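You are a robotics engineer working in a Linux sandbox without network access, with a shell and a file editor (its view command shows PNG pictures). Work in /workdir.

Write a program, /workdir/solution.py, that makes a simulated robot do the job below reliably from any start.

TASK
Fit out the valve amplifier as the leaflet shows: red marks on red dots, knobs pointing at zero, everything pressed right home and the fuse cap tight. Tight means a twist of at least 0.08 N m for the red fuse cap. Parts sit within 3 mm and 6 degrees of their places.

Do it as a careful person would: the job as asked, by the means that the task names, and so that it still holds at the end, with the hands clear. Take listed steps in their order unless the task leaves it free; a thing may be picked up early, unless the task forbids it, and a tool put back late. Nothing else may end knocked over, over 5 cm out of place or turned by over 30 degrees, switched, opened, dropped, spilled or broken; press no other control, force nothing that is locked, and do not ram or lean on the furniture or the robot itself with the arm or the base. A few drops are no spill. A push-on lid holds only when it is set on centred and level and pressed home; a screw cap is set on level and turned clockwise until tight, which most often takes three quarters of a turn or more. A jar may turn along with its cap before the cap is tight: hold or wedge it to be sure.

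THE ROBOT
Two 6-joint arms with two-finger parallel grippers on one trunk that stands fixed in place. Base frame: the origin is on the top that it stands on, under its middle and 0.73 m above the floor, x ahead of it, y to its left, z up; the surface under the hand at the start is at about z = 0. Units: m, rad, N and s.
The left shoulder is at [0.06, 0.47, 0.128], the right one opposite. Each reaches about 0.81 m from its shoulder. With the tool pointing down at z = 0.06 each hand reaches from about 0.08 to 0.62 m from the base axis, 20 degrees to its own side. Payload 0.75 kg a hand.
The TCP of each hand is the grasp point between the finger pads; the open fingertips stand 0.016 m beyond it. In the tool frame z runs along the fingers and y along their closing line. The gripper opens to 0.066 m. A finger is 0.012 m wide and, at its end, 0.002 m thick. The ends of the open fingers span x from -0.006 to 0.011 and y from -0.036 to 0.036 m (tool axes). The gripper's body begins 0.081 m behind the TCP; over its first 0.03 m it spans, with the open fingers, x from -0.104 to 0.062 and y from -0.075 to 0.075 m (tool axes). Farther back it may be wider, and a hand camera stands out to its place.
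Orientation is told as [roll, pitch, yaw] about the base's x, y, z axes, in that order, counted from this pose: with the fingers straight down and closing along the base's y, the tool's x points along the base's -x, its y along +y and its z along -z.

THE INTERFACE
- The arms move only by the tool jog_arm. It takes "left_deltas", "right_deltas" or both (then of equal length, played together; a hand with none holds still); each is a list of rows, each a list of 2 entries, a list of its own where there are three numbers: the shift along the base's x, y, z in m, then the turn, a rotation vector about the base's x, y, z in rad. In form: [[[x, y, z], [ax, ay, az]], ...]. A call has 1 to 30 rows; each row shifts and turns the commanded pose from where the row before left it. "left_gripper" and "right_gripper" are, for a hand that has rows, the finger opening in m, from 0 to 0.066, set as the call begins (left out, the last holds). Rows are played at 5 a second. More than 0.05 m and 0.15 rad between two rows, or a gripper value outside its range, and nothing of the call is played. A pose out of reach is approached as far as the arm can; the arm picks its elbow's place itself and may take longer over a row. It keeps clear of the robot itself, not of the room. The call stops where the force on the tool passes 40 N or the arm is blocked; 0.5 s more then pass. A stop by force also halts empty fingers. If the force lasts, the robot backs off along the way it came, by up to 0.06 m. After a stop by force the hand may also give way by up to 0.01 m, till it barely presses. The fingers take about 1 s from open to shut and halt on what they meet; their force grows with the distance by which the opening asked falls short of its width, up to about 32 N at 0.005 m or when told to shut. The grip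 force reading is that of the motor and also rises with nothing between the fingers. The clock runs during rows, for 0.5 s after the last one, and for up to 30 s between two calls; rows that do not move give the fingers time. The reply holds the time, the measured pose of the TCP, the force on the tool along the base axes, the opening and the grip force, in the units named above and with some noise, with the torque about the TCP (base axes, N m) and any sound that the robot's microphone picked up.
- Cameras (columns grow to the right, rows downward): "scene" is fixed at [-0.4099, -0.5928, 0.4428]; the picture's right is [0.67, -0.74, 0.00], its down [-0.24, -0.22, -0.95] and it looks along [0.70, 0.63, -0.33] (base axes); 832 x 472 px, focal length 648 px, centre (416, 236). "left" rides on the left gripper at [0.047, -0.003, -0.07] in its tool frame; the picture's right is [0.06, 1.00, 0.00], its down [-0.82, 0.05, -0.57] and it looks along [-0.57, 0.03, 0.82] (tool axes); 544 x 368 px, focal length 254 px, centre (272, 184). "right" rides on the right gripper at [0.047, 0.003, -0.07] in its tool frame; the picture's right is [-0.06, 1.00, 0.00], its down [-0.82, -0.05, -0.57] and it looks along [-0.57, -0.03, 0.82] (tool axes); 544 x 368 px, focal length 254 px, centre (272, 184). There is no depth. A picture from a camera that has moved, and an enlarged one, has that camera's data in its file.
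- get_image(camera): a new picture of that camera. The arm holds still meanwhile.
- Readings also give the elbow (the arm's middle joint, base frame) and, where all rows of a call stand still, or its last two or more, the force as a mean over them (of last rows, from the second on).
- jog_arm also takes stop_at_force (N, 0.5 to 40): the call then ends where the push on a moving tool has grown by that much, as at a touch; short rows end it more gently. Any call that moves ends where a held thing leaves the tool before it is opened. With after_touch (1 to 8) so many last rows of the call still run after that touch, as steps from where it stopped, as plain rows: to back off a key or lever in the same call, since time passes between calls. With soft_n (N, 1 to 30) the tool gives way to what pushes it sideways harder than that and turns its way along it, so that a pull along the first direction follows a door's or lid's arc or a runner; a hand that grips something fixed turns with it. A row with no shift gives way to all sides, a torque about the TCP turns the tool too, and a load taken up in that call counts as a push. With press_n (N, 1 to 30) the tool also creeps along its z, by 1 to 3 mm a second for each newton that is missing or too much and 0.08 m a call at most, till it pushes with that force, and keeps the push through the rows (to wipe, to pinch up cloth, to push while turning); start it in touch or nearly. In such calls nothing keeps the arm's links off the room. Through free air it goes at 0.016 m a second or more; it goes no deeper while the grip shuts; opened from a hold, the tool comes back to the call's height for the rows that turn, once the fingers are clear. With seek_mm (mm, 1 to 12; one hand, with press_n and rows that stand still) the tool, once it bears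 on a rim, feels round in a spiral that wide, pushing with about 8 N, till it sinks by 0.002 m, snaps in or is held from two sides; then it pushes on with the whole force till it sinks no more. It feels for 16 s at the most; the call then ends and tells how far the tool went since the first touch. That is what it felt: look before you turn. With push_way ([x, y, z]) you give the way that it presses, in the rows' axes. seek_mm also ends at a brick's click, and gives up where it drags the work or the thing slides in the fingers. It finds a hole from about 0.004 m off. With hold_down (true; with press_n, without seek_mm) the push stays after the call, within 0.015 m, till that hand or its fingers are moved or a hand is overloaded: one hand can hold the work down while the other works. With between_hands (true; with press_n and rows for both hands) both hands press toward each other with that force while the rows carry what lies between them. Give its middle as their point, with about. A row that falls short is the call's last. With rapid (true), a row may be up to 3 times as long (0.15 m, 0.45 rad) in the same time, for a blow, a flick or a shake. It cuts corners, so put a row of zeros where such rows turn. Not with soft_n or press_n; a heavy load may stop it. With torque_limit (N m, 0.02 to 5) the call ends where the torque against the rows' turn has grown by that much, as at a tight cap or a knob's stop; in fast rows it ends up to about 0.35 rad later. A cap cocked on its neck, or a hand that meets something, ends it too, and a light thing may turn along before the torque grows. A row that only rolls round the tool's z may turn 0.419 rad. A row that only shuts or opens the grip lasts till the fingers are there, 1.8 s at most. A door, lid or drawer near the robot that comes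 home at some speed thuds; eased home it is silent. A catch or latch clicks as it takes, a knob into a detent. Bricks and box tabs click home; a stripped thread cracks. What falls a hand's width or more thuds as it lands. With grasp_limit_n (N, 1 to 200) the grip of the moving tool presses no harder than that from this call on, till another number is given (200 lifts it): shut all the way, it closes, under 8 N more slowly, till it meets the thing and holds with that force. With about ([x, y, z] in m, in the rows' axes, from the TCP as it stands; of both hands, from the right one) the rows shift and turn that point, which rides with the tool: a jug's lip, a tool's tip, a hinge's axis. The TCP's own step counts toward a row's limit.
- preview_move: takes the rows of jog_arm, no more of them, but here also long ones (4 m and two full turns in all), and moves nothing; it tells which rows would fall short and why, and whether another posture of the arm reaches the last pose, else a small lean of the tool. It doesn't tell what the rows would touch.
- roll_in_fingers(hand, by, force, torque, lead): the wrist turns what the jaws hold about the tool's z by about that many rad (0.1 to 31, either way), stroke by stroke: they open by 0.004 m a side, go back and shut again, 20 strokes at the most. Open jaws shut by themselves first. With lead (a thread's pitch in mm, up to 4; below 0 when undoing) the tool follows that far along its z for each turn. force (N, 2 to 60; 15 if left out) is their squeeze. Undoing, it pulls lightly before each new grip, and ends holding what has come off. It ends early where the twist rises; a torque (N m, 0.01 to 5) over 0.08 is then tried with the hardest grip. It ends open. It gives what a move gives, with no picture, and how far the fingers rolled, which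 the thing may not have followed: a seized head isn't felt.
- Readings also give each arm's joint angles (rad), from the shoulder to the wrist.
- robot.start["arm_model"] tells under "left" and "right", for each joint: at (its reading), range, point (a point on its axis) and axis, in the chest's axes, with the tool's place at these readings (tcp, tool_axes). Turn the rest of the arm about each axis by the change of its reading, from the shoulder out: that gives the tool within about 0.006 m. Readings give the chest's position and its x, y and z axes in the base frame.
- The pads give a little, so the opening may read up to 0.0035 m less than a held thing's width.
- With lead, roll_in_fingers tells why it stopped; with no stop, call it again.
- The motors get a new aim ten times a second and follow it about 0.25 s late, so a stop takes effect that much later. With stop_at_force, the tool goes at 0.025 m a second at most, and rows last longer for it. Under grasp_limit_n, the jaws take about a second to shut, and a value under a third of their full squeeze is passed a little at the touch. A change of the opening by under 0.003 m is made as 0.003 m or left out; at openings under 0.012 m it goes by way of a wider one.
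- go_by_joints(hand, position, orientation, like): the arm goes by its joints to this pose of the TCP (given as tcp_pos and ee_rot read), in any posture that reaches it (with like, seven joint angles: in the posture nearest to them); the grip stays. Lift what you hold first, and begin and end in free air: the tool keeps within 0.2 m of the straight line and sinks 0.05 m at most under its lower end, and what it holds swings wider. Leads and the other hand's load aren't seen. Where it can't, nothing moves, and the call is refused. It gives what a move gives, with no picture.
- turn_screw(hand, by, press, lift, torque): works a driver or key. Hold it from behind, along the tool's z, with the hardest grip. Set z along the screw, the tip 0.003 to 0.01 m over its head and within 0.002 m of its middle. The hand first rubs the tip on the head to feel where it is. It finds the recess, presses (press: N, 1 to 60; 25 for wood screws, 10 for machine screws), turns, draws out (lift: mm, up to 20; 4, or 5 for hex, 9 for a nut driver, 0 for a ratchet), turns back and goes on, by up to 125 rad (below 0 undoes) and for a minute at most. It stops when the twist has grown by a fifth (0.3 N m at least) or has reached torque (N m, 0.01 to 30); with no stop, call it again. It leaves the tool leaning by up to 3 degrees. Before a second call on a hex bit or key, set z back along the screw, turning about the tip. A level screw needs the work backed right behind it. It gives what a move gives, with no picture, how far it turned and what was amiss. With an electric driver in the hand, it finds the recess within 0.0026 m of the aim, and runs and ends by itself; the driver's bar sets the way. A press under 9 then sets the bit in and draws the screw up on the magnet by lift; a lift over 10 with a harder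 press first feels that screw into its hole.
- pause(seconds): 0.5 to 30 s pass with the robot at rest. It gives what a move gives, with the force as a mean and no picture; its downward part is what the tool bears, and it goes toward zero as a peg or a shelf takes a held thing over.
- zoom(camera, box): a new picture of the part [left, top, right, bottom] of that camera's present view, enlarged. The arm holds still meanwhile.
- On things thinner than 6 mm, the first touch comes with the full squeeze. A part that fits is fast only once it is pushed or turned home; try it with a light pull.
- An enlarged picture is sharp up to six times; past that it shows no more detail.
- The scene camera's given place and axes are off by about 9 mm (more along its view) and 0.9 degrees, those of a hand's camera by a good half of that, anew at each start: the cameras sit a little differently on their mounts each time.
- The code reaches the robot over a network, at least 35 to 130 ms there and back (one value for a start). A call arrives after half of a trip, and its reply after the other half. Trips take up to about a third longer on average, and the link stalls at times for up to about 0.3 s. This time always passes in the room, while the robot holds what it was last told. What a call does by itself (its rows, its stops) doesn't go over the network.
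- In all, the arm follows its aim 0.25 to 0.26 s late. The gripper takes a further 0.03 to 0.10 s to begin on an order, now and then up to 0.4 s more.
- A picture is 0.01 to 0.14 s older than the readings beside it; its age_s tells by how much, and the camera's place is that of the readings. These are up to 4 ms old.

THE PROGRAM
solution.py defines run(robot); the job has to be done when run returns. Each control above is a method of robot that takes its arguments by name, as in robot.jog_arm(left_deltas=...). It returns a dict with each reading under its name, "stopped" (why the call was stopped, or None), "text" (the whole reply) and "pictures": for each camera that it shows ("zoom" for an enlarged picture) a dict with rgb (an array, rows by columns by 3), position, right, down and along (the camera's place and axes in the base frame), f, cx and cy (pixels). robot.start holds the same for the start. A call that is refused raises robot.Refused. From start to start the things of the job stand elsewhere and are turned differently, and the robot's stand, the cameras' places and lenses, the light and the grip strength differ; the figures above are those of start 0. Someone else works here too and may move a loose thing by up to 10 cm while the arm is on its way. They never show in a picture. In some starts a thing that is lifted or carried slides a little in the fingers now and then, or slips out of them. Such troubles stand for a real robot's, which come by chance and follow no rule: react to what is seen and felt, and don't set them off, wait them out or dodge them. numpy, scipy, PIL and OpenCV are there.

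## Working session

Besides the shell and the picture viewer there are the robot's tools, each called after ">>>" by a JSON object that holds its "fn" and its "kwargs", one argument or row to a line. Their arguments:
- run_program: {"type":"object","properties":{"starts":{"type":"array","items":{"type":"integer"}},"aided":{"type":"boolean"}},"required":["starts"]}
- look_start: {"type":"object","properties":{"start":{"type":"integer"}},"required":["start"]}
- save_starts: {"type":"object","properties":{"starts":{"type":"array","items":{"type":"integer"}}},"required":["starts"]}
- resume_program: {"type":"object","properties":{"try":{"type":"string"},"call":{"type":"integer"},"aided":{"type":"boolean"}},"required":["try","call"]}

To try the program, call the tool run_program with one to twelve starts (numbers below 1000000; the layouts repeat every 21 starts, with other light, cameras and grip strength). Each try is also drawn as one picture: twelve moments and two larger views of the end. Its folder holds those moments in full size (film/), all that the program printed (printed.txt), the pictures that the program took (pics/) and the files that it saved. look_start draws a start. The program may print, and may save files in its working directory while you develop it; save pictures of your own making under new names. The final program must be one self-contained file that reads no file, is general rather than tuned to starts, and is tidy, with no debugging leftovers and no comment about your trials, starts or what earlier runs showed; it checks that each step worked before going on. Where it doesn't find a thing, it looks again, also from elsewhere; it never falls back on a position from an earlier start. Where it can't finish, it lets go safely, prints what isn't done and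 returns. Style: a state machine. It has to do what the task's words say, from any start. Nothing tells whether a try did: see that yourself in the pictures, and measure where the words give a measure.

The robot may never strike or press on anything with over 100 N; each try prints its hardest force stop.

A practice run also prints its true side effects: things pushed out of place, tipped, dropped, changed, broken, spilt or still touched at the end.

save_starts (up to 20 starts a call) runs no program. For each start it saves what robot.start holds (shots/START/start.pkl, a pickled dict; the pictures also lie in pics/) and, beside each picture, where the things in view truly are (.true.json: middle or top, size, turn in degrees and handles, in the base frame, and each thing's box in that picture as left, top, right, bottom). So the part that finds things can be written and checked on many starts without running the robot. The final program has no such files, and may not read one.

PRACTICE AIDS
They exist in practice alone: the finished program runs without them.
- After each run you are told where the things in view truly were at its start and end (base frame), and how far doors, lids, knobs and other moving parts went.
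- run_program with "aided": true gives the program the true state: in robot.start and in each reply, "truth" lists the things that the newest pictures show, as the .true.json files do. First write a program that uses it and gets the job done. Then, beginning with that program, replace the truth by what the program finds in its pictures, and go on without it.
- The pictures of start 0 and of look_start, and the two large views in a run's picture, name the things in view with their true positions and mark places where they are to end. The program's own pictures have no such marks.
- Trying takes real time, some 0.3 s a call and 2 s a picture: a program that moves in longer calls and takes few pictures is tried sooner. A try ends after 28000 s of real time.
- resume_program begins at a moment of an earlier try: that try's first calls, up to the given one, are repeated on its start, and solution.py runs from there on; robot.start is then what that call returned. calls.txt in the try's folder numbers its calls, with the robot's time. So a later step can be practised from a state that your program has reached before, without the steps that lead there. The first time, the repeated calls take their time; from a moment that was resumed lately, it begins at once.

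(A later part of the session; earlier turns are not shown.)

View /workdir/v/a.png

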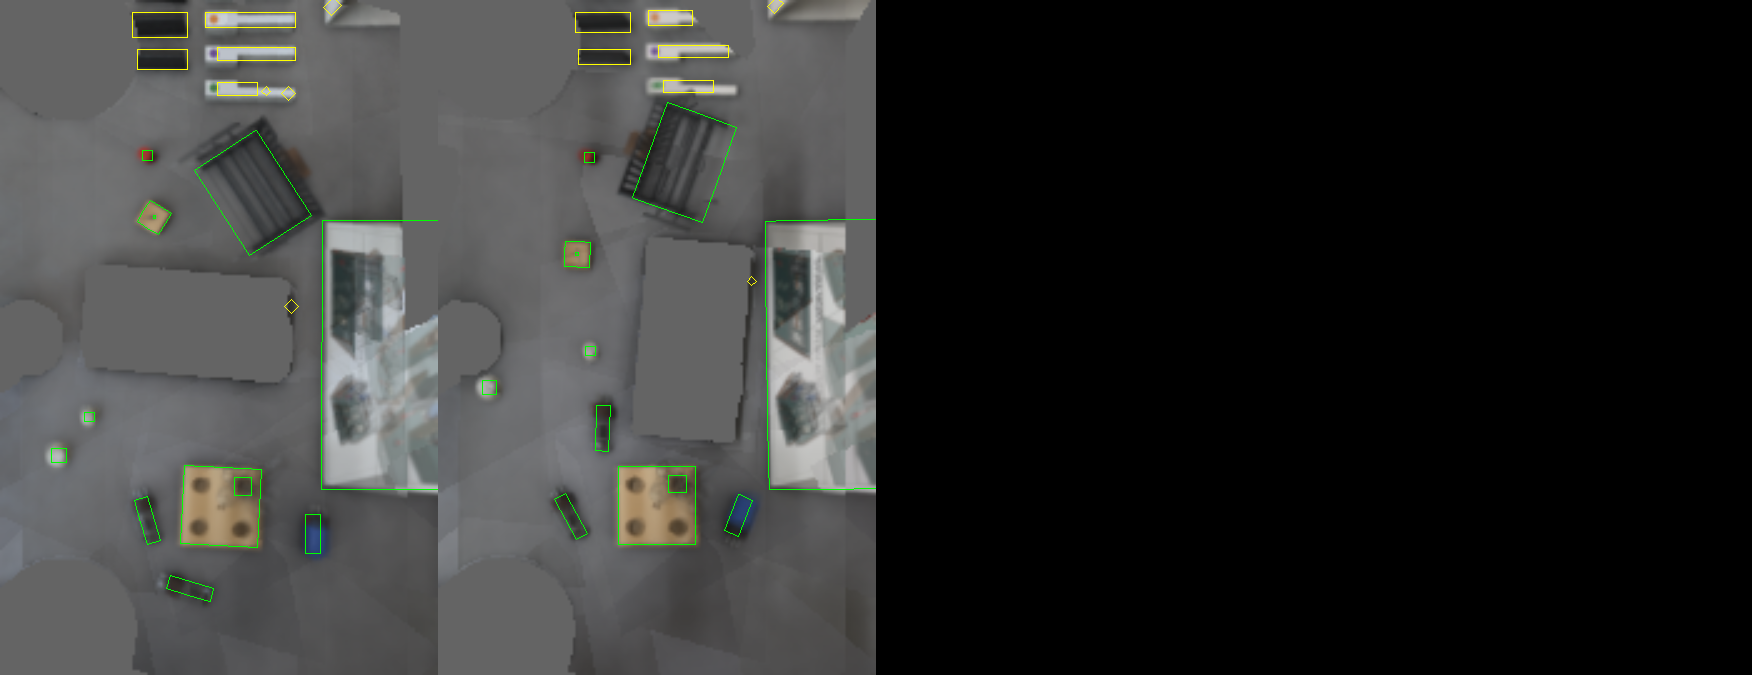

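```bash
cd /workdir; wc -l src/*.py
```

```text
    31 src/00_head.py
     2 src/01_trace.py
   104 src/10_geometry.py
    59 src/20_kinematics.py
   272 src/30_arm.py
   169 src/40_space.py
    97 src/50_view.py
   146 src/52_chassis.py
   117 src/54_shapes.py
   146 src/56_fitting.py
   187 src/58_things.py
    61 src/60_looking.py
    61 src/62_examining.py
   102 src/64_finding.py
   134 src/70_cell.py
   123 src/74_planning.py
   131 src/80_handling.py
   108 src/84_inserting.py
  2050 total
```

```bash
cd /workdir; cat src/00_head.py src/01_trace.py src/10_geometry.py src/20_kinematics.py src/30_arm.py
```

```text
"""Fits out the valve amplifier: valves, capacitor, fuse, fuse cap, knobs and guard.

Units are m, rad, N and s unless a name or a comment says otherwise. A pose is a 4 x 4 matrix.
"""
import copy
import itertools
from dataclasses import dataclass, field
from enum import Enum, auto
from functools import cached_property

import cv2
import numpy as np
from scipy.optimize import least_squares, linear_sum_assignment
from scipy.spatial import ConvexHull
from scipy.spatial.transform import Rotation

MM = 0.001
DEG = np.pi / 180
UP = np.array([0.0, 0.0, 1.0])


class Setback(Exception):
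    """A step did not work; the message says how that showed."""


class Missing(Setback):
    """A thing, or with None the chassis, is not where it was."""

    def __init__(self, thing):
        super().__init__(f"the {thing.kind.name if thing else 'chassis'} is not where it was")
        self.thing = thing
def trace(tag, **values):
    pass
# ------------------------------------------------------------------------------------------------
# Geometry
# ------------------------------------------------------------------------------------------------

def shift(vector):
    """The pose(s) that move by a vector."""
    vector = np.asarray(vector, float)
    pose = np.zeros(vector.shape[:-1] + (4, 4)) + np.eye(4)
    pose[..., :3, 3] = vector
    return pose


def turn(axis, angle):
    """The pose(s) that turn about the axis 'x', 'y' or 'z'."""
    angle = np.asarray(angle, float)
    i, j = {"x": (1, 2), "y": (2, 0), "z": (0, 1)}[axis]
    pose = np.zeros(angle.shape + (4, 4)) + np.eye(4)
    pose[..., i, i] = pose[..., j, j] = np.cos(angle)
    pose[..., j, i] = np.sin(angle)
    pose[..., i, j] = -np.sin(angle)
    return pose


def motion(vector):
    """The pose for six numbers: a shift, then a rotation vector."""
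    pose = shift(vector[:3])
    pose[:3, :3] = cv2.Rodrigues(np.array(vector[3:6], float))[0]
    return pose


def rotation_vector(pose):
    return Rotation.from_matrix(pose[..., :3, :3]).as_rotvec()


def numbers(pose):
    """The six numbers of a pose; undoes motion()."""
    return np.concatenate([pose[..., :3, 3], rotation_vector(pose)], -1)


def inverse(pose):
    return np.linalg.inv(pose)


def moved(pose, points):
    """Points (n x 3) given in the frame of the pose(s), told in the frame outside."""
    return np.asarray(points, float) @ np.swapaxes(pose[..., :3, :3], -1, -2) + pose[..., None, :3, 3]


def place(pose, point=(0, 0, 0)):
    """One point given in the frame of the pose(s), told in the frame outside."""
    return pose[..., :3, :3] @ np.asarray(point, float) + pose[..., :3, 3]


def on_table(x, y, yaw, z=0.0):
    return shift(np.stack(np.broadcast_arrays(x, y, z), -1)) @ turn("z", yaw)


def heading(pose):
    """The direction of a pose's x axis, seen from above."""
    return np.arctan2(pose[..., 1, 0], pose[..., 0, 0])


def flattened(pose):
    return on_table(pose[0, 3], pose[1, 3], heading(pose))


def lean(pose):
    """The angle between a pose's z axis and the upright."""
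    return np.arccos(np.clip(pose[..., 2, 2], -1, 1))


def wrapped(angle):
    return (angle + np.pi) % (2 * np.pi) - np.pi


def length(vectors):
    return np.linalg.norm(vectors, axis=-1)


def unit(vectors):
    return vectors / (length(vectors)[..., None] + 1e-12)


def grid(*axes):
    """All combinations of the values, one array for each list of values."""
    return [values.ravel() for values in np.meshgrid(*axes, indexing="ij")]


def circle(count):
    return np.arange(count) * 2 * np.pi / count


def between(first, last, count):
    """Poses from the first to the last along a straight line, both included."""
    share = np.linspace(0, 1, count)[:, None]
    poses = shift(place(first) + share * (place(last) - place(first)))
    swing = rotation_vector(last @ inverse(first))
    poses[:, :3, :3] = Rotation.from_rotvec(share * swing).as_matrix() @ first[:3, :3]
    return poses


def pointing(azimuth, tilt, roll):
    """Tool orientation(s): the fingers lean from straight down toward the azimuth, then roll."""
    return turn("z", azimuth) @ turn("y", np.pi - np.asarray(tilt)) @ turn("z", roll)
# ------------------------------------------------------------------------------------------------
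# Kinematics of one arm. The six joints: waist, shoulder, elbow, forearm roll, wrist, tool roll.
# ------------------------------------------------------------------------------------------------

SIDES = {"left": 1, "right": -1}
SHOULDER = np.array([0.06, 0.47, 0.128])
UPPER_ARM = np.array([0.0596, 0.0, 0.3])
FOREARM = 0.3
HAND = 0.1998
# The ranges that are used: short of the stops, of the robot's body and of the singular postures.
JOINT_LOW = np.array([-1.33, -1.2, 0.5, -3.02, 0.15, -3.02])
JOINT_HIGH = np.array([1.33, 1.2, 2.9, 3.02, 2.16, 3.02])


def shoulder_of(side):
    return SHOULDER * [1, side, 1]


def link_poses(side, joints):
    """The frames after each of the six joints, and the tool's."""
    joints = np.moveaxis(np.asarray(joints, float), -1, 0)
    waist = shift(shoulder_of(side)) @ turn("z", joints[0])
    upper_arm = waist @ turn("y", joints[1])
    elbow = upper_arm @ shift(UPPER_ARM) @ turn("y", joints[2])
    forearm = elbow @ shift(UP * FOREARM) @ turn("z", joints[3])
    wrist = forearm @ turn("y", joints[4])
    hand = wrist @ turn("z", joints[5])
    return waist, upper_arm, elbow, forearm, wrist, hand, hand @ shift(UP * HAND)


def tool_pose(side, joints):
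    return link_poses(side, joints)[-1]


def solve_joints(side, tool, bend=1):
    """The joints for tool pose(s), NaN where out of reach; bend is the sign of the wrist's angle."""
    wrist = place(tool, -UP * HAND) - shoulder_of(side)
    waist = np.arctan2(wrist[..., 1], wrist[..., 0])
    upper, crook = length(UPPER_ARM), np.arctan2(UPPER_ARM[0], UPPER_ARM[2])
    cosine = (length(wrist) ** 2 - upper ** 2 - FOREARM ** 2) / (2 * upper * FOREARM)
    fold = np.arccos(np.clip(cosine, -1, 1))
    shoulder = (np.arctan2(length(wrist[..., :2]), wrist[..., 2]) - crook
                - np.arctan2(FOREARM * np.sin(fold), upper + FOREARM * np.cos(fold)))
    rest = turn("y", -shoulder - fold - crook) @ turn("z", -waist) @ tool
    joints = np.stack([waist, shoulder, fold + crook,
                       np.arctan2(bend * rest[..., 1, 2], bend * rest[..., 0, 2]),
                       bend * lean(rest),
                       np.arctan2(bend * rest[..., 2, 1], -bend * rest[..., 2, 0])], -1)
    return np.where(np.abs(cosine)[..., None] <= 1, joints, np.nan)


def jacobian(side, joints, point):
    """How a point on the hand moves (rows 0 to 2) and turns (rows 3 to 5) with each joint."""
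    frames = link_poses(side, joints)
    columns = []
    for frame, index in zip(frames, (2, 1, 1, 2, 1, 2)):
        axis = frame[..., :3, index]
        columns.append(np.concatenate([np.cross(axis, point - place(frame)), axis], -1))
    return np.stack(columns, -1)
# ------------------------------------------------------------------------------------------------
# One arm with its gripper and camera. The joints are soft and stick, so every move leads the
# motors' aim by the sag and the friction, and exact moves are corrected on the readings.
# ------------------------------------------------------------------------------------------------

WIDE_OPEN = 0.066
STICKING = np.array([4.0, 9.0, 7.5, 3.0, 3.5, 5.0]) * 1e-3
COMPLIANCE = np.array([6.5, 5.0, 5.0, 8.0, 10.0, 60.0]) * 1e-3
SAG_PER_LEVER = np.array([[0, 25, 0, 0, 0, 0], [0, 32, 37, 0, 0, 0], [0, 0, 0, 88, 60, 0]]) * 1e-3
ROW_SHIFT, ROW_TURN, ROWS_PER_CALL = 0.046, 0.138, 30
MOST_FORCE = 34.0
STILL_ROW = [[0.0, 0.0, 0.0], [0.0, 0.0, 0.0]]


def camera_pose(picture):
    left, _, right = np.linalg.svd(np.array([picture[key] for key in ("right", "down", "along")]).T)
    pose = shift(picture["position"])
    pose[:3, :3] = left @ right
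    return pose


class Link:
    """The robot's controls, with the newest readings."""

    def __init__(self, robot):
        self.robot = robot
        self.readings = robot.start
        self.snaps = 0

    def call(self, control, **arguments):
        try:
            reply = getattr(self.robot, control)(**arguments)
        except self.robot.Refused as refusal:
            raise Setback(f"{control} was refused: {refusal}") from refusal
        if "left_tcp_pos" in reply:
            self.readings = reply
        self.snaps += "snap" in str(reply.get("heard"))
        return reply


class Arm:
    def __init__(self, link, name):
        self.link, self.name, self.side = link, name, SIDES[name]
        self.offsets = np.zeros(6)
        self.lead = np.zeros(6)
        self.gap = WIDE_OPEN
        self.held = self.grip = None
        self.refused = []
        picture = link.robot.start["pictures"][name]
        self.mount = self.given_mount = inverse(self.read_pose()) @ camera_pose(picture)
        self.size = np.array(picture["rgb"].shape[1::-1])
        self.focal = picture["f"]

    # Readings

    def reading(self, key):
        return np.array(self.link.readings[f"{self.name}_{key}"], float)

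    def read_pose(self):
        pose = shift(self.reading("tcp_pos"))
        pose[:3, :3] = Rotation.from_euler("xyz", self.reading("ee_rot")).as_matrix()
        return pose @ turn("y", np.pi)

    def read_joints(self):
        """The motors' angles; the tool's pose gives them with more digits than their own reading."""
        rough = self.reading("joint angles")[[0, 1, 3, 4, 5, 6]] * [-self.side, 1, 1, -self.side, 1, -self.side]
        fine = solve_joints(self.side, self.read_pose(), 1 if rough[4] >= 0 else -1)
        return fine if np.all(np.abs(fine - rough) < 0.01) else rough

    @property
    def joints(self):
        return self.read_joints() + self.offsets

    @property
    def tool(self):
        return tool_pose(self.side, self.joints)

    @property
    def opening(self):
        return float(self.reading("opening"))

    # What it holds

    def carried(self):
        """The held thing, with its pose brought up to date."""
        self.held.pose = self.tool @ inverse(self.grip.pose)
        return self.held

    @property
    def load(self):
        """The held thing as balls in the tool's frame."""
        return None if self.held is None else np.column_stack(placed_balls(inverse(self.grip.pose), self.held.kind.balls))

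    def has_lost_hold(self):
        return self.held is not None and self.opening < max(self.grip.width - 0.012, 1.2 * MM)

    # Reach

    def solve(self, tools, margin=0.0):
        """The joints for tool pose(s), NaN where out of reach or within the margin of a limit."""
        joints = solve_joints(self.side, tools)
        return np.where(self.leeway(joints)[..., None] >= margin, joints, np.nan)

    def leeway(self, joints):
        """How far the joints are from their limits and from postures that the robot has refused."""
        motors = joints - self.offsets
        return np.min([np.minimum(motors - JOINT_LOW, JOINT_HIGH - motors).min(-1),
                       *(length(joints - posture) - 0.15 for posture in self.refused)], 0)

    def within_range(self, joints):
        return np.clip(joints, JOINT_LOW + self.offsets + 0.1, JOINT_HIGH + self.offsets - 0.1)

    # Motion

    def sag(self, joints):
        frames = link_poses(self.side, joints)
        masses = place(frames[2]), place(frames[3]), place(frames[5], UP * HAND / 2)
        return -sum(per_lever * jacobian(self.side, joints, point)[..., 2, :]
                    for per_lever, point in zip(SAG_PER_LEVER, masses))

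    def aim_for(self, joints, lead):
        return tool_pose(self.side, joints - self.offsets - self.sag(joints) + lead)

    def plan_rows(self, path, pace):
        """Rows that run through the joint path, easing in and out, and the aim's lead at their end."""
        path = np.vstack([self.joints, path])
        steps = np.maximum(1, np.ceil(np.abs(np.diff(path, axis=0)).max(1) / 0.02)).astype(int)
        dense = np.vstack([np.linspace(a, b, n, endpoint=False) for a, b, n in zip(path, path[1:], steps)]
                          + [path[-1]])
        leads = [self.lead]
        for step in np.diff(dense, axis=0):
            leads.append(np.clip(leads[-1] + 4 * step, -STICKING, STICKING))
        aims = self.aim_for(dense, np.array(leads))
        effort = np.maximum(length(np.diff(place(aims), axis=0)) / ROW_SHIFT,
                            length(rotation_vector(aims[1:] @ inverse(aims[:-1]))) / ROW_TURN)
        effort = np.maximum(effort, np.abs(np.diff(dense, axis=0)).max(1) / 0.25)
        progress = np.concatenate([[0], np.cumsum(effort + 1e-9)])
        speeds = np.ones(int(progress[-1] / pace + 2.0))
        speeds[[0, -1]] = 0.5
        marks = np.concatenate([[0], np.cumsum(speeds)]) * progress[-1] / speeds.sum()
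        table = np.hstack([dense, leads])
        samples = np.array([np.interp(marks, progress, column) for column in table.T]).T
        return self.rows_through(self.aim_for(samples[:, :6], samples[:, 6:])), leads[-1]

    @staticmethod
    def rows_through(aims):
        shifts = np.diff(place(aims), axis=0)
        turns = rotation_vector(aims[1:] @ inverse(aims[:-1]))
        return [[a.tolist(), b.tolist()] for a, b in zip(shifts, turns)]

    def jog(self, rows, gap=None, **options):
        if gap is not None:
            self.gap = float(np.clip(gap, 0, WIDE_OPEN))
            options[f"{self.name}_gripper"] = self.gap
        return self.link.call("jog_arm", **{f"{self.name}_deltas": rows}, **options)

    def can_follow(self, path):
        """Whether the robot's own check lets the whole path through."""
        rows, _ = self.plan_rows(path, 1.0)
        merged = []
        for chunk in np.array_split(np.array(rows), min(len(rows), ROWS_PER_CALL)):
            swing = np.eye(4)
            for vector in chunk[:, 1]:
                swing = motion([0, 0, 0, *vector]) @ swing
            merged.append([chunk[:, 0].sum(0).tolist(), rotation_vector(swing).tolist()])
        reply = self.link.call("preview_move", **{f"{self.name}_deltas": merged})
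        return "fall short" not in reply["text"]

    def follow(self, path, pace=1.0, gap=None):
        """Runs through a joint path; a stop or a row that falls short is a setback."""
        rows, self.lead = self.plan_rows(path, pace)
        for first in range(0, len(rows), ROWS_PER_CALL):
            reply = self.jog(rows[first:first + ROWS_PER_CALL], gap)
            if reply["stopped"] or "out of reach" in reply["text"]:
                self.lead = np.zeros(6)
                raise Setback(f"the {self.name} arm was held up: {reply['stopped'] or 'out of reach'}")

    def reach(self, tools):
        """The joints for tool pose(s) that have to be in reach."""
        joints = self.solve(tools, margin=-0.012)
        if not np.isfinite(joints).all():
            raise Setback(f"the {self.name} arm cannot reach that far")
        return joints

    def line(self, tool, pace=0.25, gap=None):
        """Takes the tool along a straight line."""
        self.follow(self.reach(between(self.tool, tool, 8)[1:]), pace, gap)

    def rates(self, joints, way):
        """How fast the joints turn (rad/m) while the tool goes that way."""
        return np.linalg.solve(jacobian(self.side, joints, place(tool_pose(self.side, joints))), [*way, 0, 0, 0])

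    def lead_along(self, joints, way):
        """The lead that keeps the joints going while the tool goes that way."""
        return STICKING * np.clip(self.rates(joints, way) / 0.3, -1, 1)

    def settle(self, target, onward, point=(0, 0, 0), tolerance=0.7 * MM, tries=4):
        """Brings a point of the tool's frame to where the target pose puts it.

        Each try backs off a little and comes in again the way that the tool is to go on, so the
        joints stick alike each time and the error that was read can be taken off.
        """
        goal = self.reach(target)
        sweep = np.where(self.rates(goal, onward) < 0, -1, 1) * STICKING * np.array([[-2], [-2], [-0.8], [0.1], [0.7], [1], [1]])
        for attempt in range(tries):
            miss = place(self.tool, point) - place(target, point)
            miss -= 0.6 * onward * (miss @ onward)
            if length(miss) < tolerance:
                break
            start, aims = self.aim_for(self.joints, self.lead), self.aim_for(goal, sweep)
            self.jog(self.rows_through(np.concatenate([between(start, aims[0], 3)[:-1], aims])))
            self.lead = sweep[-1]

    def push(self, target, way, point, limit):
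        """Takes a point of the tool's frame along the way to where the target pose puts it.

        Where it is held up, the aim is led by as much as the soft joints give under a force along
        the way alone, till something snaps home or the force has grown by limit(distance left).
        Returns the distance left.
        """
        aim, force, felt, snaps = self.aim_for(self.joints, self.lead), 0.0, [], self.link.snaps
        left = (place(target, point) - place(self.tool, point)) @ way
        while left > 0.6 * MM:
            pose = shift(-way * max(left - 2.5 * MM, 0)) @ target
            goal = self.reach(pose)
            torques = jacobian(self.side, goal, place(pose, point))[:3].T @ way * force
            aim, last = self.aim_for(goal, self.lead_along(goal, way) + COMPLIANCE * torques), aim
            reply = self.jog(self.rows_through(between(last, aim, 3)))
            left, before = (place(target, point) - place(self.tool, point)) @ way, left
            felt.append(-self.reading("wrist_force") @ way)
            trace("push", arm=self, force=force, left=left, miss=numbers(inverse(shift(place(target, point))) @ self.tool @ inverse(target) @ shift(place(target, point))), reply=reply)
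            if reply["stopped"]:
                self.lead = np.zeros(6)
                return left
            if before - left < MM:
                most = min(min(felt[:2]) + limit(left), MOST_FORCE)
                if self.link.snaps > snaps or felt[-1] > most or force > limit(left) + 6:
                    break
                force += 2.5
            elif before - left > 4 * MM:
                force = max(force - 2.5, 0.0)
        self.lead = solve_joints(self.side, aim) - self.read_joints() + self.sag(self.joints)
        return left

    def relax(self, way):
        """Takes the force off after a push."""
        lead = self.lead_along(self.joints, way) / 2
        self.jog(self.rows_through(between(self.aim_for(self.joints, self.lead), self.aim_for(self.joints, lead), 4)))
        self.lead = lead

    def set_gap(self, gap, **options):
        return self.jog([STILL_ROW] * 4, gap, **options)

    # Camera

    def look(self, points=None, margin=0.0):
        """A picture, enlarged round the points if there are any."""
        if points is None:
            return View(self.link.call("get_image", camera=self.name)["pictures"][self.name], self)
        local = moved(inverse(self.tool @ self.mount), points)
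        depth = np.maximum(local[:, 2:], 0.02)
        pixels = self.size / 2 + self.focal * local[:, :2] / depth
        room = self.focal * margin / depth
        low = np.clip((pixels - room).min(0), 0, self.size)
        high = np.clip((pixels + room).max(0), 0, self.size)
        share = np.clip(((high - low) / self.size).max(), 1 / 5, 1)
        if share > 0.9:
            return self.look()
        half = self.size * share / 2
        middle = np.clip((low + high) / 2, half, self.size - half)
        box = np.round([*(middle - half), *(middle + half)]).astype(int).tolist()
        return View(self.link.call("zoom", camera=self.name, box=box)["pictures"]["zoom"], self)
```

```bash
cd /workdir; cat src/40_space.py src/50_view.py src/52_chassis.py
```

```text
# ------------------------------------------------------------------------------------------------
# Free space. The robot is a set of balls, everything else a set of boxes and cylinders.
# ------------------------------------------------------------------------------------------------

# Balls as x, y, z and radius in the tool's frame; a finger's y counts from its pad.
FINGER_BALLS = MM * np.array([
    [-1.5, 1, 14, 2.5], [6.5, 1, 14, 2.5], [-2, 2.5, 6, 4], [7, 2.5, 6, 4], [-5, 5.5, -5, 6], [9, 5.5, -5, 6],
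    [-9, 9.5, -18, 9], [12, 9.5, -18, 9], [-13, 13, -33, 12], [15, 13, -33, 12],
    [-16, 17, -50, 14], [18, 17, -50, 14], [0, 20, -64, 16]])
HAND_BALLS = MM * np.array(
    [[x, y, -99, 22] for x in (-7, 9) for y in (-58, -30, 0, 30, 58)]
    + [[51, 0, -73, 12], [35, 0, -80, 12], [-45, 0, -115, 24], [-82, -14, -123, 30], [-82, 14, -123, 30],
       [0, 0, -135, 36], [0, 0, -170, 42], [0, 0, -205, 50]])
FOREARM_BALLS = MM * np.array([[0, 0, z, 38] for z in (0, 50, 100, 150, 200, 250)])


@dataclass
class Solid:
    """A box about the middle of its pose or, if round, a cylinder along its z."""
    pose: np.ndarray
    half: tuple
    round: bool = False

    def distance(self, points):
        local = np.abs((points - place(self.pose)) @ self.pose[:3, :3])
        if self.round:
            excess = np.stack([np.hypot(local[..., 0], local[..., 1]) - self.half[0],
                               local[..., 2] - self.half[2]], -1)
        else:
            excess = local - self.half
        return length(np.maximum(excess, 0)) + np.minimum(excess.max(-1), 0)

    def at(self, pose):
        return Solid(pose @ self.pose, self.half, self.round)

    @property
    def corners(self):
        return self.balls()[:, :3]

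    def balls(self):
        """Small balls that stand for the solid when it is carried."""
        points = np.stack(grid(*(np.linspace(-half, half, int(half / 0.02) + 2) for half in self.half)), -1)
        if self.round:
            points[:, :2] *= self.half[0] / np.maximum(length(points[:, :2]), self.half[0])[:, None]
        return np.column_stack([moved(self.pose, points), np.full(len(points), 3 * MM)])


def box(low, high):
    low, high = np.array(low, float), np.array(high, float)
    return Solid(shift((low + high) / 2), tuple((high - low) / 2))


def cylinder(radius, bottom, top, x=0.0, y=0.0):
    return Solid(shift([x, y, (bottom + top) / 2]), (radius, radius, (top - bottom) / 2), True)


def rod(start, end, radius):
    way = np.subtract(end, start)
    pose = shift(start) @ turn("z", np.arctan2(way[1], way[0])) @ turn("y", np.arctan2(length(way[:2]), way[2]))
    return cylinder(radius, 0, length(way)).at(pose)


TABLE = box([-2, -2, -1], [2, 2, 0])
ROBOT_BODY = [cylinder(0.055, 0, 0.09), rod([0, 0, 0.05], [-0.22, 0, 0.75], 0.035),
              *(cylinder(radius, 0, top, *shoulder_of(side)[:2]) for side in SIDES.values()
                for radius, top in ((0.113, 0.095), (0.06, 0.2)))]
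WORK_LIMITS = [box([0.70, -2, 0], [2, 2, 2]), box([-2, 0.62, 0], [2, 2, 2])]


def gripper_balls(gap):
    finger = FINGER_BALLS + [0, gap / 2, 0, 0]
    return np.vstack([finger, finger * [1, -1, 1, 1], HAND_BALLS])


def placed_balls(poses, balls):
    return moved(poses, balls[:, :3]), balls[:, 3]


def clearance(centres, radii, solids):
    """The least distance between balls (... x n x 3) and solids."""
    least = np.full(centres.shape[:-2], np.inf)
    flat = centres.reshape(-1, *centres.shape[-2:])
    if not len(flat):
        return least
    low, high = flat.min(0), flat.max(0)
    middles, reach = (low + high) / 2, length(high - low) / 2 + radii + 0.05
    for solid in solids:
        near = solid.distance(middles) < reach
        if near.any():
            least = np.minimum(least, (solid.distance(centres[..., near, :]) - radii[near]).min(-1))
    return np.minimum(least, 0.05)


def arm_clearance(arm, joints, solids, gap, load=None):
    """The least distance of an arm, and of the balls of its load, from the solids."""
    frames = link_poses(arm.side, joints)
    balls = gripper_balls(gap) if load is None else np.vstack([gripper_balls(gap), load])
    groups = [placed_balls(frames[6], balls), placed_balls(frames[2], FOREARM_BALLS)]
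    centres, radii = zip(*groups)
    return clearance(np.concatenate(centres, -2), np.concatenate(radii), solids)


def arm_solids(arm, joints):
    """An arm as an obstacle for the other one."""
    frames = link_poses(arm.side, joints)
    hand = [box([-0.03, -0.08, -0.125], [0.035, 0.08, -0.07]), box([-0.11, -0.04, -0.155], [0, 0.04, -0.095]),
            box([0.02, -0.015, -0.09], [0.065, 0.015, -0.06]), cylinder(0.05, -0.24, -0.11),
            box([-0.025, -arm.gap / 2 - 0.032, -0.07], [0.027, arm.gap / 2 + 0.032, -0.02]),
            box([-0.014, -arm.gap / 2 - 0.016, -0.02], [0.017, arm.gap / 2 + 0.016, 0.016])]
    return ([solid.at(frames[6]) for solid in hand]
            + [rod(place(frames[1]), place(frames[2]), 0.07), rod(place(frames[2]), place(frames[3]), 0.045)])


def sampled(path, step=0.03):
    legs = [np.linspace(a, b, int(np.abs(b - a).max() / step) + 2) for a, b in zip(path, path[1:])]
    return np.vstack(legs)


def travel(first, last):
    """A measure of the time between two postures."""
    return length((last - first) * [1.5, 1.5, 1.2, 0.7, 0.8, 0.6])


def drawn_in(joints, share):
    """The posture with the wrist drawn up and toward the shoulder, the hand leaning as before."""
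    change = share * (np.array([-0.45, 1.5]) - joints[1:3])
    return joints + [0, change[0], change[1], 0, -change.sum() * np.cos(joints[3]), 0]


def explore(arm, start, goal, free, random):
    """A free joint path found by growing a tree from each end, or None."""
    trees = [[start]], [[goal]]
    for attempt in range(400):
        own, other = trees[attempt % 2], trees[1 - attempt % 2]
        scatter = random.normal(size=6) * [0.3, 0.2, 0.25, 0.6, 0.4, 0.8] * random.uniform(0.1, 1.2) ** 2
        aim = arm.within_range(drawn_in(own[random.integers(len(own))][-1], random.uniform(0, 0.8) ** 2) + scatter)
        branch, meeting = (min(tree, key=lambda twig: travel(twig[-1], aim)) for tree in (own, other))
        if free([branch[-1], aim]):
            own.append([*branch, aim])
            if free([aim, meeting[-1]]):
                path = (own[-1] + meeting[::-1])[::-1 if attempt % 2 else 1]
                for index in range(len(path) - 2, 0, -1):
                    if free([path[index - 1], path[index + 1]]):
                        del path[index]
    return None


def routes(arm, goal, solids, gap, load=None):
    """Yields free joint paths from where the arm is to the goal, each with the pace that suits it."""
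    start = arm.joints
    ends = arm_clearance(arm, np.array([start, goal]), solids, gap, load) - 1.5 * MM

    def free(path):
        joints = sampled(path)
        needed = np.minimum(ends[0] + 2 * margin * travel(start, joints), ends[1] + 2 * margin * travel(goal, joints))
        return all(np.all(arm_clearance(arm, joints[::step], solids, gap, load) >= np.minimum(needed[::step], margin))
                   for step in (6, 1))

    options = [[]] + [[drawn_in((start + goal) / 2, share)] for share in (0.3, 0.6, 1.0)]
    options += [[drawn_in(start, a), drawn_in(goal, b)] for a in (0.2, 0.5, 1.0) for b in (0.2, 0.5, 1.0)]
    paths = sorted((np.array([start, *arm.within_range(np.reshape(option, (-1, 6))), goal]) for option in options),
                   key=lambda path: travel(path[:-1], path[1:]).sum())
    random = np.random.default_rng(0)
    for margin, pace in ((0.02, 1.0), (0.009, 0.4)):
        yield from ((path[1:], pace) for path in itertools.islice(filter(free, paths), 2))
        path = explore(arm, start, goal, free, random)
        if path is not None:
            yield path[1:], 0.6 * pace
# ------------------------------------------------------------------------------------------------
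# Pictures
# ------------------------------------------------------------------------------------------------

# The corners of a finger as x, y (from its pad) and z in the tool's frame.
FINGER_OUTLINE = MM * np.array([
    [x, y, z] for z, xs, ys in ((17, (-6, 10), (-1.5, 4)), (-10, (-14, 17), (-1, 15)), (-55, (-25, 30), (0, 32)))
    for x in xs for y in ys])


def finger_corners(tool, opening):
    """For each finger the points that enclose it."""
    return [moved(tool, (FINGER_OUTLINE + [0, opening / 2, 0]) * [1, side, 1]) for side in (1, -1)]


class View:
    """A hand camera's picture, the pose of that camera, and where the picture is of use."""

    def __init__(self, picture, arm):
        self.rgb = picture["rgb"].astype(np.float32)
        self.focal = picture["f"]
        self.centre = np.array([picture["cx"], picture["cy"]]) - 0.5
        self.size = np.array(self.rgb.shape[1::-1])
        self.arm, self.motors, self.opening = arm, arm.read_joints(), arm.opening
        self.tool = arm.tool
        self.pose = self.tool @ arm.mount
        self.smoothed = {}
        self.free = np.ones(self.rgb.shape[:2], np.uint8)
        self.blot(finger_corners(self.tool, self.opening))

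    def blot(self, bodies):
        """Leaves out what the bodies, each given by its corners, cover."""
        self.free = self.free.copy()
        for corners in bodies:
            if ((corners - place(self.pose)) @ self.pose[:3, 2]).max() > 0.02:
                pixels = np.clip(self.project(corners), -2e4, 2e4)
                cv2.fillConvexPoly(self.free, cv2.convexHull(np.round(pixels).astype(np.int32)), 0)
        self.inner = cv2.erode(self.free, np.ones((7, 7), np.uint8), borderValue=0)

    def without(self, bodies):
        view = copy.copy(self)
        view.blot(bodies)
        return view

    def taken_from(self, pose):
        view = copy.copy(self)
        view.pose = pose
        return view

    def project(self, points, pose=None):
        """Where points lie in the picture; the pose, if given, is the camera's in their frame."""
        pose = self.pose if pose is None else pose
        local = (np.asarray(points) - place(pose)) @ pose[:3, :3]
        return self.centre + self.focal * local[..., :2] / np.maximum(local[..., 2:], 1e-3)

    def rays(self, pixels):
        flat = (np.asarray(pixels, float) - self.centre) / self.focal
        return np.concatenate([flat, np.ones_like(flat[..., :1])], -1) @ self.pose[:3, :3].T

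    def on_level(self, pixels, height):
        """The points at a height that lie behind the pixels."""
        rays = self.rays(pixels)
        return place(self.pose) + rays * (height - self.pose[2, 3]) / np.minimum(rays[..., 2:], -1e-3)

    def shows(self, pixels):
        return sample(self.free, pixels, cv2.INTER_NEAREST) > 0

    def shows_well(self, pixels):
        return sample(self.inner, pixels, cv2.INTER_NEAREST) > 0

    def logs(self, blur):
        """The logarithms of the colours, blurred by about so many pixels."""
        level = round(2 * np.log2(max(blur, 0.6)))
        if level not in self.smoothed:
            self.smoothed[level] = np.log(cv2.GaussianBlur(self.rgb, (0, 0), 2 ** (level / 2)) + 12)
        return self.smoothed[level]


def sample(image, pixels, method=cv2.INTER_LINEAR):
    """The image's values at the pixels (... x 2), zero outside it."""
    flat = np.asarray(pixels, np.float32).reshape(-1, 2)
    count = len(flat)
    padded = np.zeros((count // 1024 + 1, 1024, 2), np.float32)
    padded.reshape(-1, 2)[:count] = np.clip(flat, -10, 1e4)
    values = cv2.remap(image, padded, None, method).reshape(-1, *image.shape[2:])[:count]
    return values.reshape(np.shape(pixels)[:-1] + image.shape[2:])


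def plane(xs, ys, z):
    """The points of a level raster, rows by columns."""
    x, y = np.meshgrid(xs, ys)
    return np.stack([x, y, np.full_like(x, z)], -1)


def peak_offset(before, at, after):
    """Where between its neighbours a sampled peak lies."""
    return np.clip(0.5 * (before - after) / np.minimum(before - 2 * at + after, -1e-9), -1, 1)
# ------------------------------------------------------------------------------------------------
# The chassis. Its frame lies on the table under its middle, x along it and y toward its back.
# ------------------------------------------------------------------------------------------------

PLATE = 0.048
SOCKET_TOP = PLATE + 3 * MM
VALVE_SOCKETS = MM * np.array([[-104, 26], [-56, 26], [-4, 26]])
CAPACITOR_SOCKET = MM * np.array([56, 38])
VALVE_PINS = MM * np.array([[0, 9.75], [-8, 0], [8, 0], [0, -6.5]])
CAPACITOR_PINS = MM * np.array([[-7, 4], [7, 4], [0, -8.5]])
JACKS = MM * np.array([[-130, 54], [-130, -2], [24, 54], [24, -2]])
SHAFTS = MM * np.array([[-80, -46], [-10, -46]])
FUSE_HOLDER = MM * np.array([112, -42])
CHASSIS_SOLIDS = [box([-0.152, -0.077, 0], [0.152, 0.077, PLATE + MM]), box([0.08, 0.0, 0], [0.14, 0.07, 0.096])]
CHASSIS_CORNERS = np.array([[x, y, PLATE] for x in (-0.14, 0.13) for y in (-0.075, 0.07)])

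# Round marks on the plate: radius, half width of the patch in quarter radii, weights of R, G and B.
SPOT_KINDS = {"hole": (1.9 * MM, 7, (-1, 0, 0)), "red": (2.6 * MM, 6, (1, -1, 0)),
              "jack": (2.2 * MM, 5, (-1, 0, 0)), "dot": (0.9 * MM, 8, (1, 0, 0)),
              "socket": (17 * MM, 6, (1, 0, 0))}
SPOTS = ([("hole", (*(socket + pin), SOCKET_TOP)) for socket in VALVE_SOCKETS for pin in VALVE_PINS]
         + [("hole", (*(CAPACITOR_SOCKET + pin), SOCKET_TOP)) for pin in CAPACITOR_PINS]
         + [("red", (x, y - 20 * MM, PLATE)) for x, y in (*VALVE_SOCKETS, CAPACITOR_SOCKET)]
         + [("jack", (x, y, PLATE + MM)) for x, y in JACKS]
         + [("dot", (x + 21 * MM * np.cos(angle), y + 21 * MM * np.sin(angle), PLATE))
            for x, y in SHAFTS for angle in DEG * (240 - 30 * np.arange(10))])
SPOT_PLACES = np.array([point for _, point in SPOTS])


def find_spot(view, channel, camera, kind, point, reach):
    """The pixel of a round mark within reach of the point, or None."""
    radius, half, _ = SPOT_KINDS[kind]
    step = radius / 4
    count = int(reach / step) + half + 1
    steps = np.arange(-count, count + 1) * step
    pixels = view.project(plane(steps, steps, 0.0) + point, camera)
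    if not view.shows(pixels[count, count]):
        return None
    patch = sample(channel, pixels)
    rows, columns = np.mgrid[-half:half + 1, -half:half + 1]
    disc = cv2.GaussianBlur(np.clip(4.5 - np.hypot(rows, columns), 0, 1).astype(np.float32), (0, 0), 1.0)
    likeness = cv2.matchTemplate(patch, disc, cv2.TM_CCOEFF_NORMED)
    contrast = cv2.matchTemplate(patch, disc, cv2.TM_CCOEFF) / (disc.var() * disc.size)
    inner = np.where(contrast > 12, likeness, 0)[1:-1, 1:-1]
    row, column = np.add(np.unravel_index(inner.argmax(), inner.shape), 1)
    if inner.max() < 0.72:
        return None
    offset = np.array([column + peak_offset(*likeness[row, column - 1:column + 2]),
                       row + peak_offset(*likeness[row - 1:row + 2, column])]) + half - count
    return view.project(point + np.append(offset * step, 0), camera)


def fit_chassis(view, chassis, points, pixels, noise, doubt):
    """Fits the chassis to the pixels; doubt is how far it may seem off the table or tilted."""
    seen_from = inverse(chassis) @ view.pose
    centre = shift(points.mean(0))

    def correction(x):
        return centre @ motion(x) @ inverse(centre)

    def misses(x):
        errors = (view.project(moved(correction(x), points), seen_from) - pixels) / noise
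        errors /= (1 + (errors ** 2).sum(1, keepdims=True) / 4) ** 0.35
        pose = chassis @ correction(x)
        return np.concatenate([errors.ravel(), [place(pose, place(centre))[2] - centre[2, 3]] / doubt[:1],
                               pose[:2, 2] / doubt[1]])

    chassis = chassis @ correction(least_squares(misses, np.zeros(6), x_scale=0.01, method="lm").x)
    return chassis, length(view.project(moved(chassis, points)) - pixels)


def track_chassis(view, chassis, doubt, reaches=(4 * MM, 2 * MM, 1 * MM)):
    """The chassis pose near the given one that the marks show, and which marks were seen."""
    channels = {kind: view.rgb @ np.float32(weights) for kind, (_, _, weights) in SPOT_KINDS.items()}
    pixel_size = length(place(view.pose) - place(chassis, UP * PLATE)) / view.focal
    noise = max(0.3, 0.15 * MM / pixel_size)
    for reach in reaches:
        camera = inverse(chassis) @ view.pose
        found = [(index, find_spot(view, channels[kind], camera, kind, SPOT_PLACES[index], reach))
                 for index, (kind, _) in enumerate(SPOTS)]
        found = [(index, pixel) for index, pixel in found if pixel is not None]
        if len(found) < 4:
            return chassis, np.array([], int)
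        indices, pixels = map(np.array, zip(*found))
        chassis, errors = fit_chassis(view, chassis, SPOT_PLACES[indices], pixels,
                                      max(noise, reach / pixel_size / 5), np.array(doubt))
    return chassis, indices[errors < 3 * noise]


def chassis_pattern(cell):
    """How green, and how white, the chassis looks from above."""
    points = plane(np.arange(-0.165, 0.165, cell), np.arange(-0.09, 0.09, cell), 0.0)[..., :2]

    def patch(middle, half):
        return (np.abs(points - middle) < half).all(-1)

    white = np.any([patch(socket, 17 * MM) for socket in (*VALVE_SOCKETS, CAPACITOR_SOCKET)], 0)
    green = patch([0, 0], [0.14, 0.075]) & ~white & ~patch([0.11, 0.035], [0.028, 0.035])
    return np.float32(np.stack([green, white], -1)), points[0, 0]


def guess_chassis(view, scales):
    """Rough chassis poses, the likeliest first."""
    cell = 4 * MM
    pattern, corner = chassis_pattern(cell)
    smooth = cv2.GaussianBlur(view.rgb, (0, 0), max(0.5, view.focal * cell / view.pose[2, 3] / 2))
    red, green, blue = np.moveaxis(smooth + 8, -1, 0)
    greenness = np.clip((np.minimum(green, blue) / red - 1.1) / 0.25, 0, 1)
    whiteness = np.clip(smooth.min(-1) / np.median(smooth[view.free > 0]) - 1.2, 0, 0.8)
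    looks = np.float32(np.stack([greenness, whiteness], -1) * view.free[..., None])
    cells = np.arange(-100, 100)
    guesses = []
    for yaw, scale in itertools.product(circle(90), scales):
        frame = on_table(0.36, 0, yaw, PLATE)
        points = moved(frame, plane(cells * cell * scale, cells * cell * scale, 0.0))
        _, score, _, at = cv2.minMaxLoc(cv2.matchTemplate(sample(looks, view.project(points)), pattern,
                                                          cv2.TM_CCOEFF_NORMED))
        guesses.append((score, yaw, scale, place(frame, [*(((cells[0] + np.array(at)) * cell - corner) * scale), 0])))
    chosen = []
    for score, yaw, scale, middle in sorted(guesses, key=lambda guess: -guess[0])[:40]:
        if all(abs(wrapped(yaw - heading(other))) > 7 * DEG for other in chosen):
            middle = place(view.pose) + (middle - place(view.pose)) / scale
            chosen.append(shift(middle - UP * PLATE) @ turn("z", yaw))
    return chosen[:3] + [chosen[0] @ turn("z", np.pi)]


def onto_sockets(view, chassis, doubt):
    """Draws a rough pose onto the white sockets, as far as they are still bare."""
    red = cv2.GaussianBlur(view.rgb[..., 0], (0, 0), 3 * MM * view.focal / length(place(view.pose) - place(chassis)))
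    points = np.array([[x, y, SOCKET_TOP] for x, y in (*VALVE_SOCKETS, CAPACITOR_SOCKET)])
    found = [(point, find_spot(view, red, inverse(chassis) @ view.pose, "socket", point, 14 * MM)) for point in points]
    found = [(point, pixel) for point, pixel in found if pixel is not None]
    if len(found) < 3:
        return chassis
    return fit_chassis(view, chassis, *map(np.array, zip(*found)), 1.5, np.array(doubt))[0]


def search_chassis(view, doubt, scales=(1.0,)):
    """The chassis anywhere in the picture: its pose and the marks that were seen."""
    best = None, []
    for guess in guess_chassis(view, scales):
        result = track_chassis(view, onto_sockets(view, guess, doubt), doubt, (5 * MM, 5 * MM, 3 * MM, 2 * MM, MM))
        best = max(best, result, key=lambda entry: len(entry[1]))
        if len(best[1]) >= 24:
            break
    return best
```

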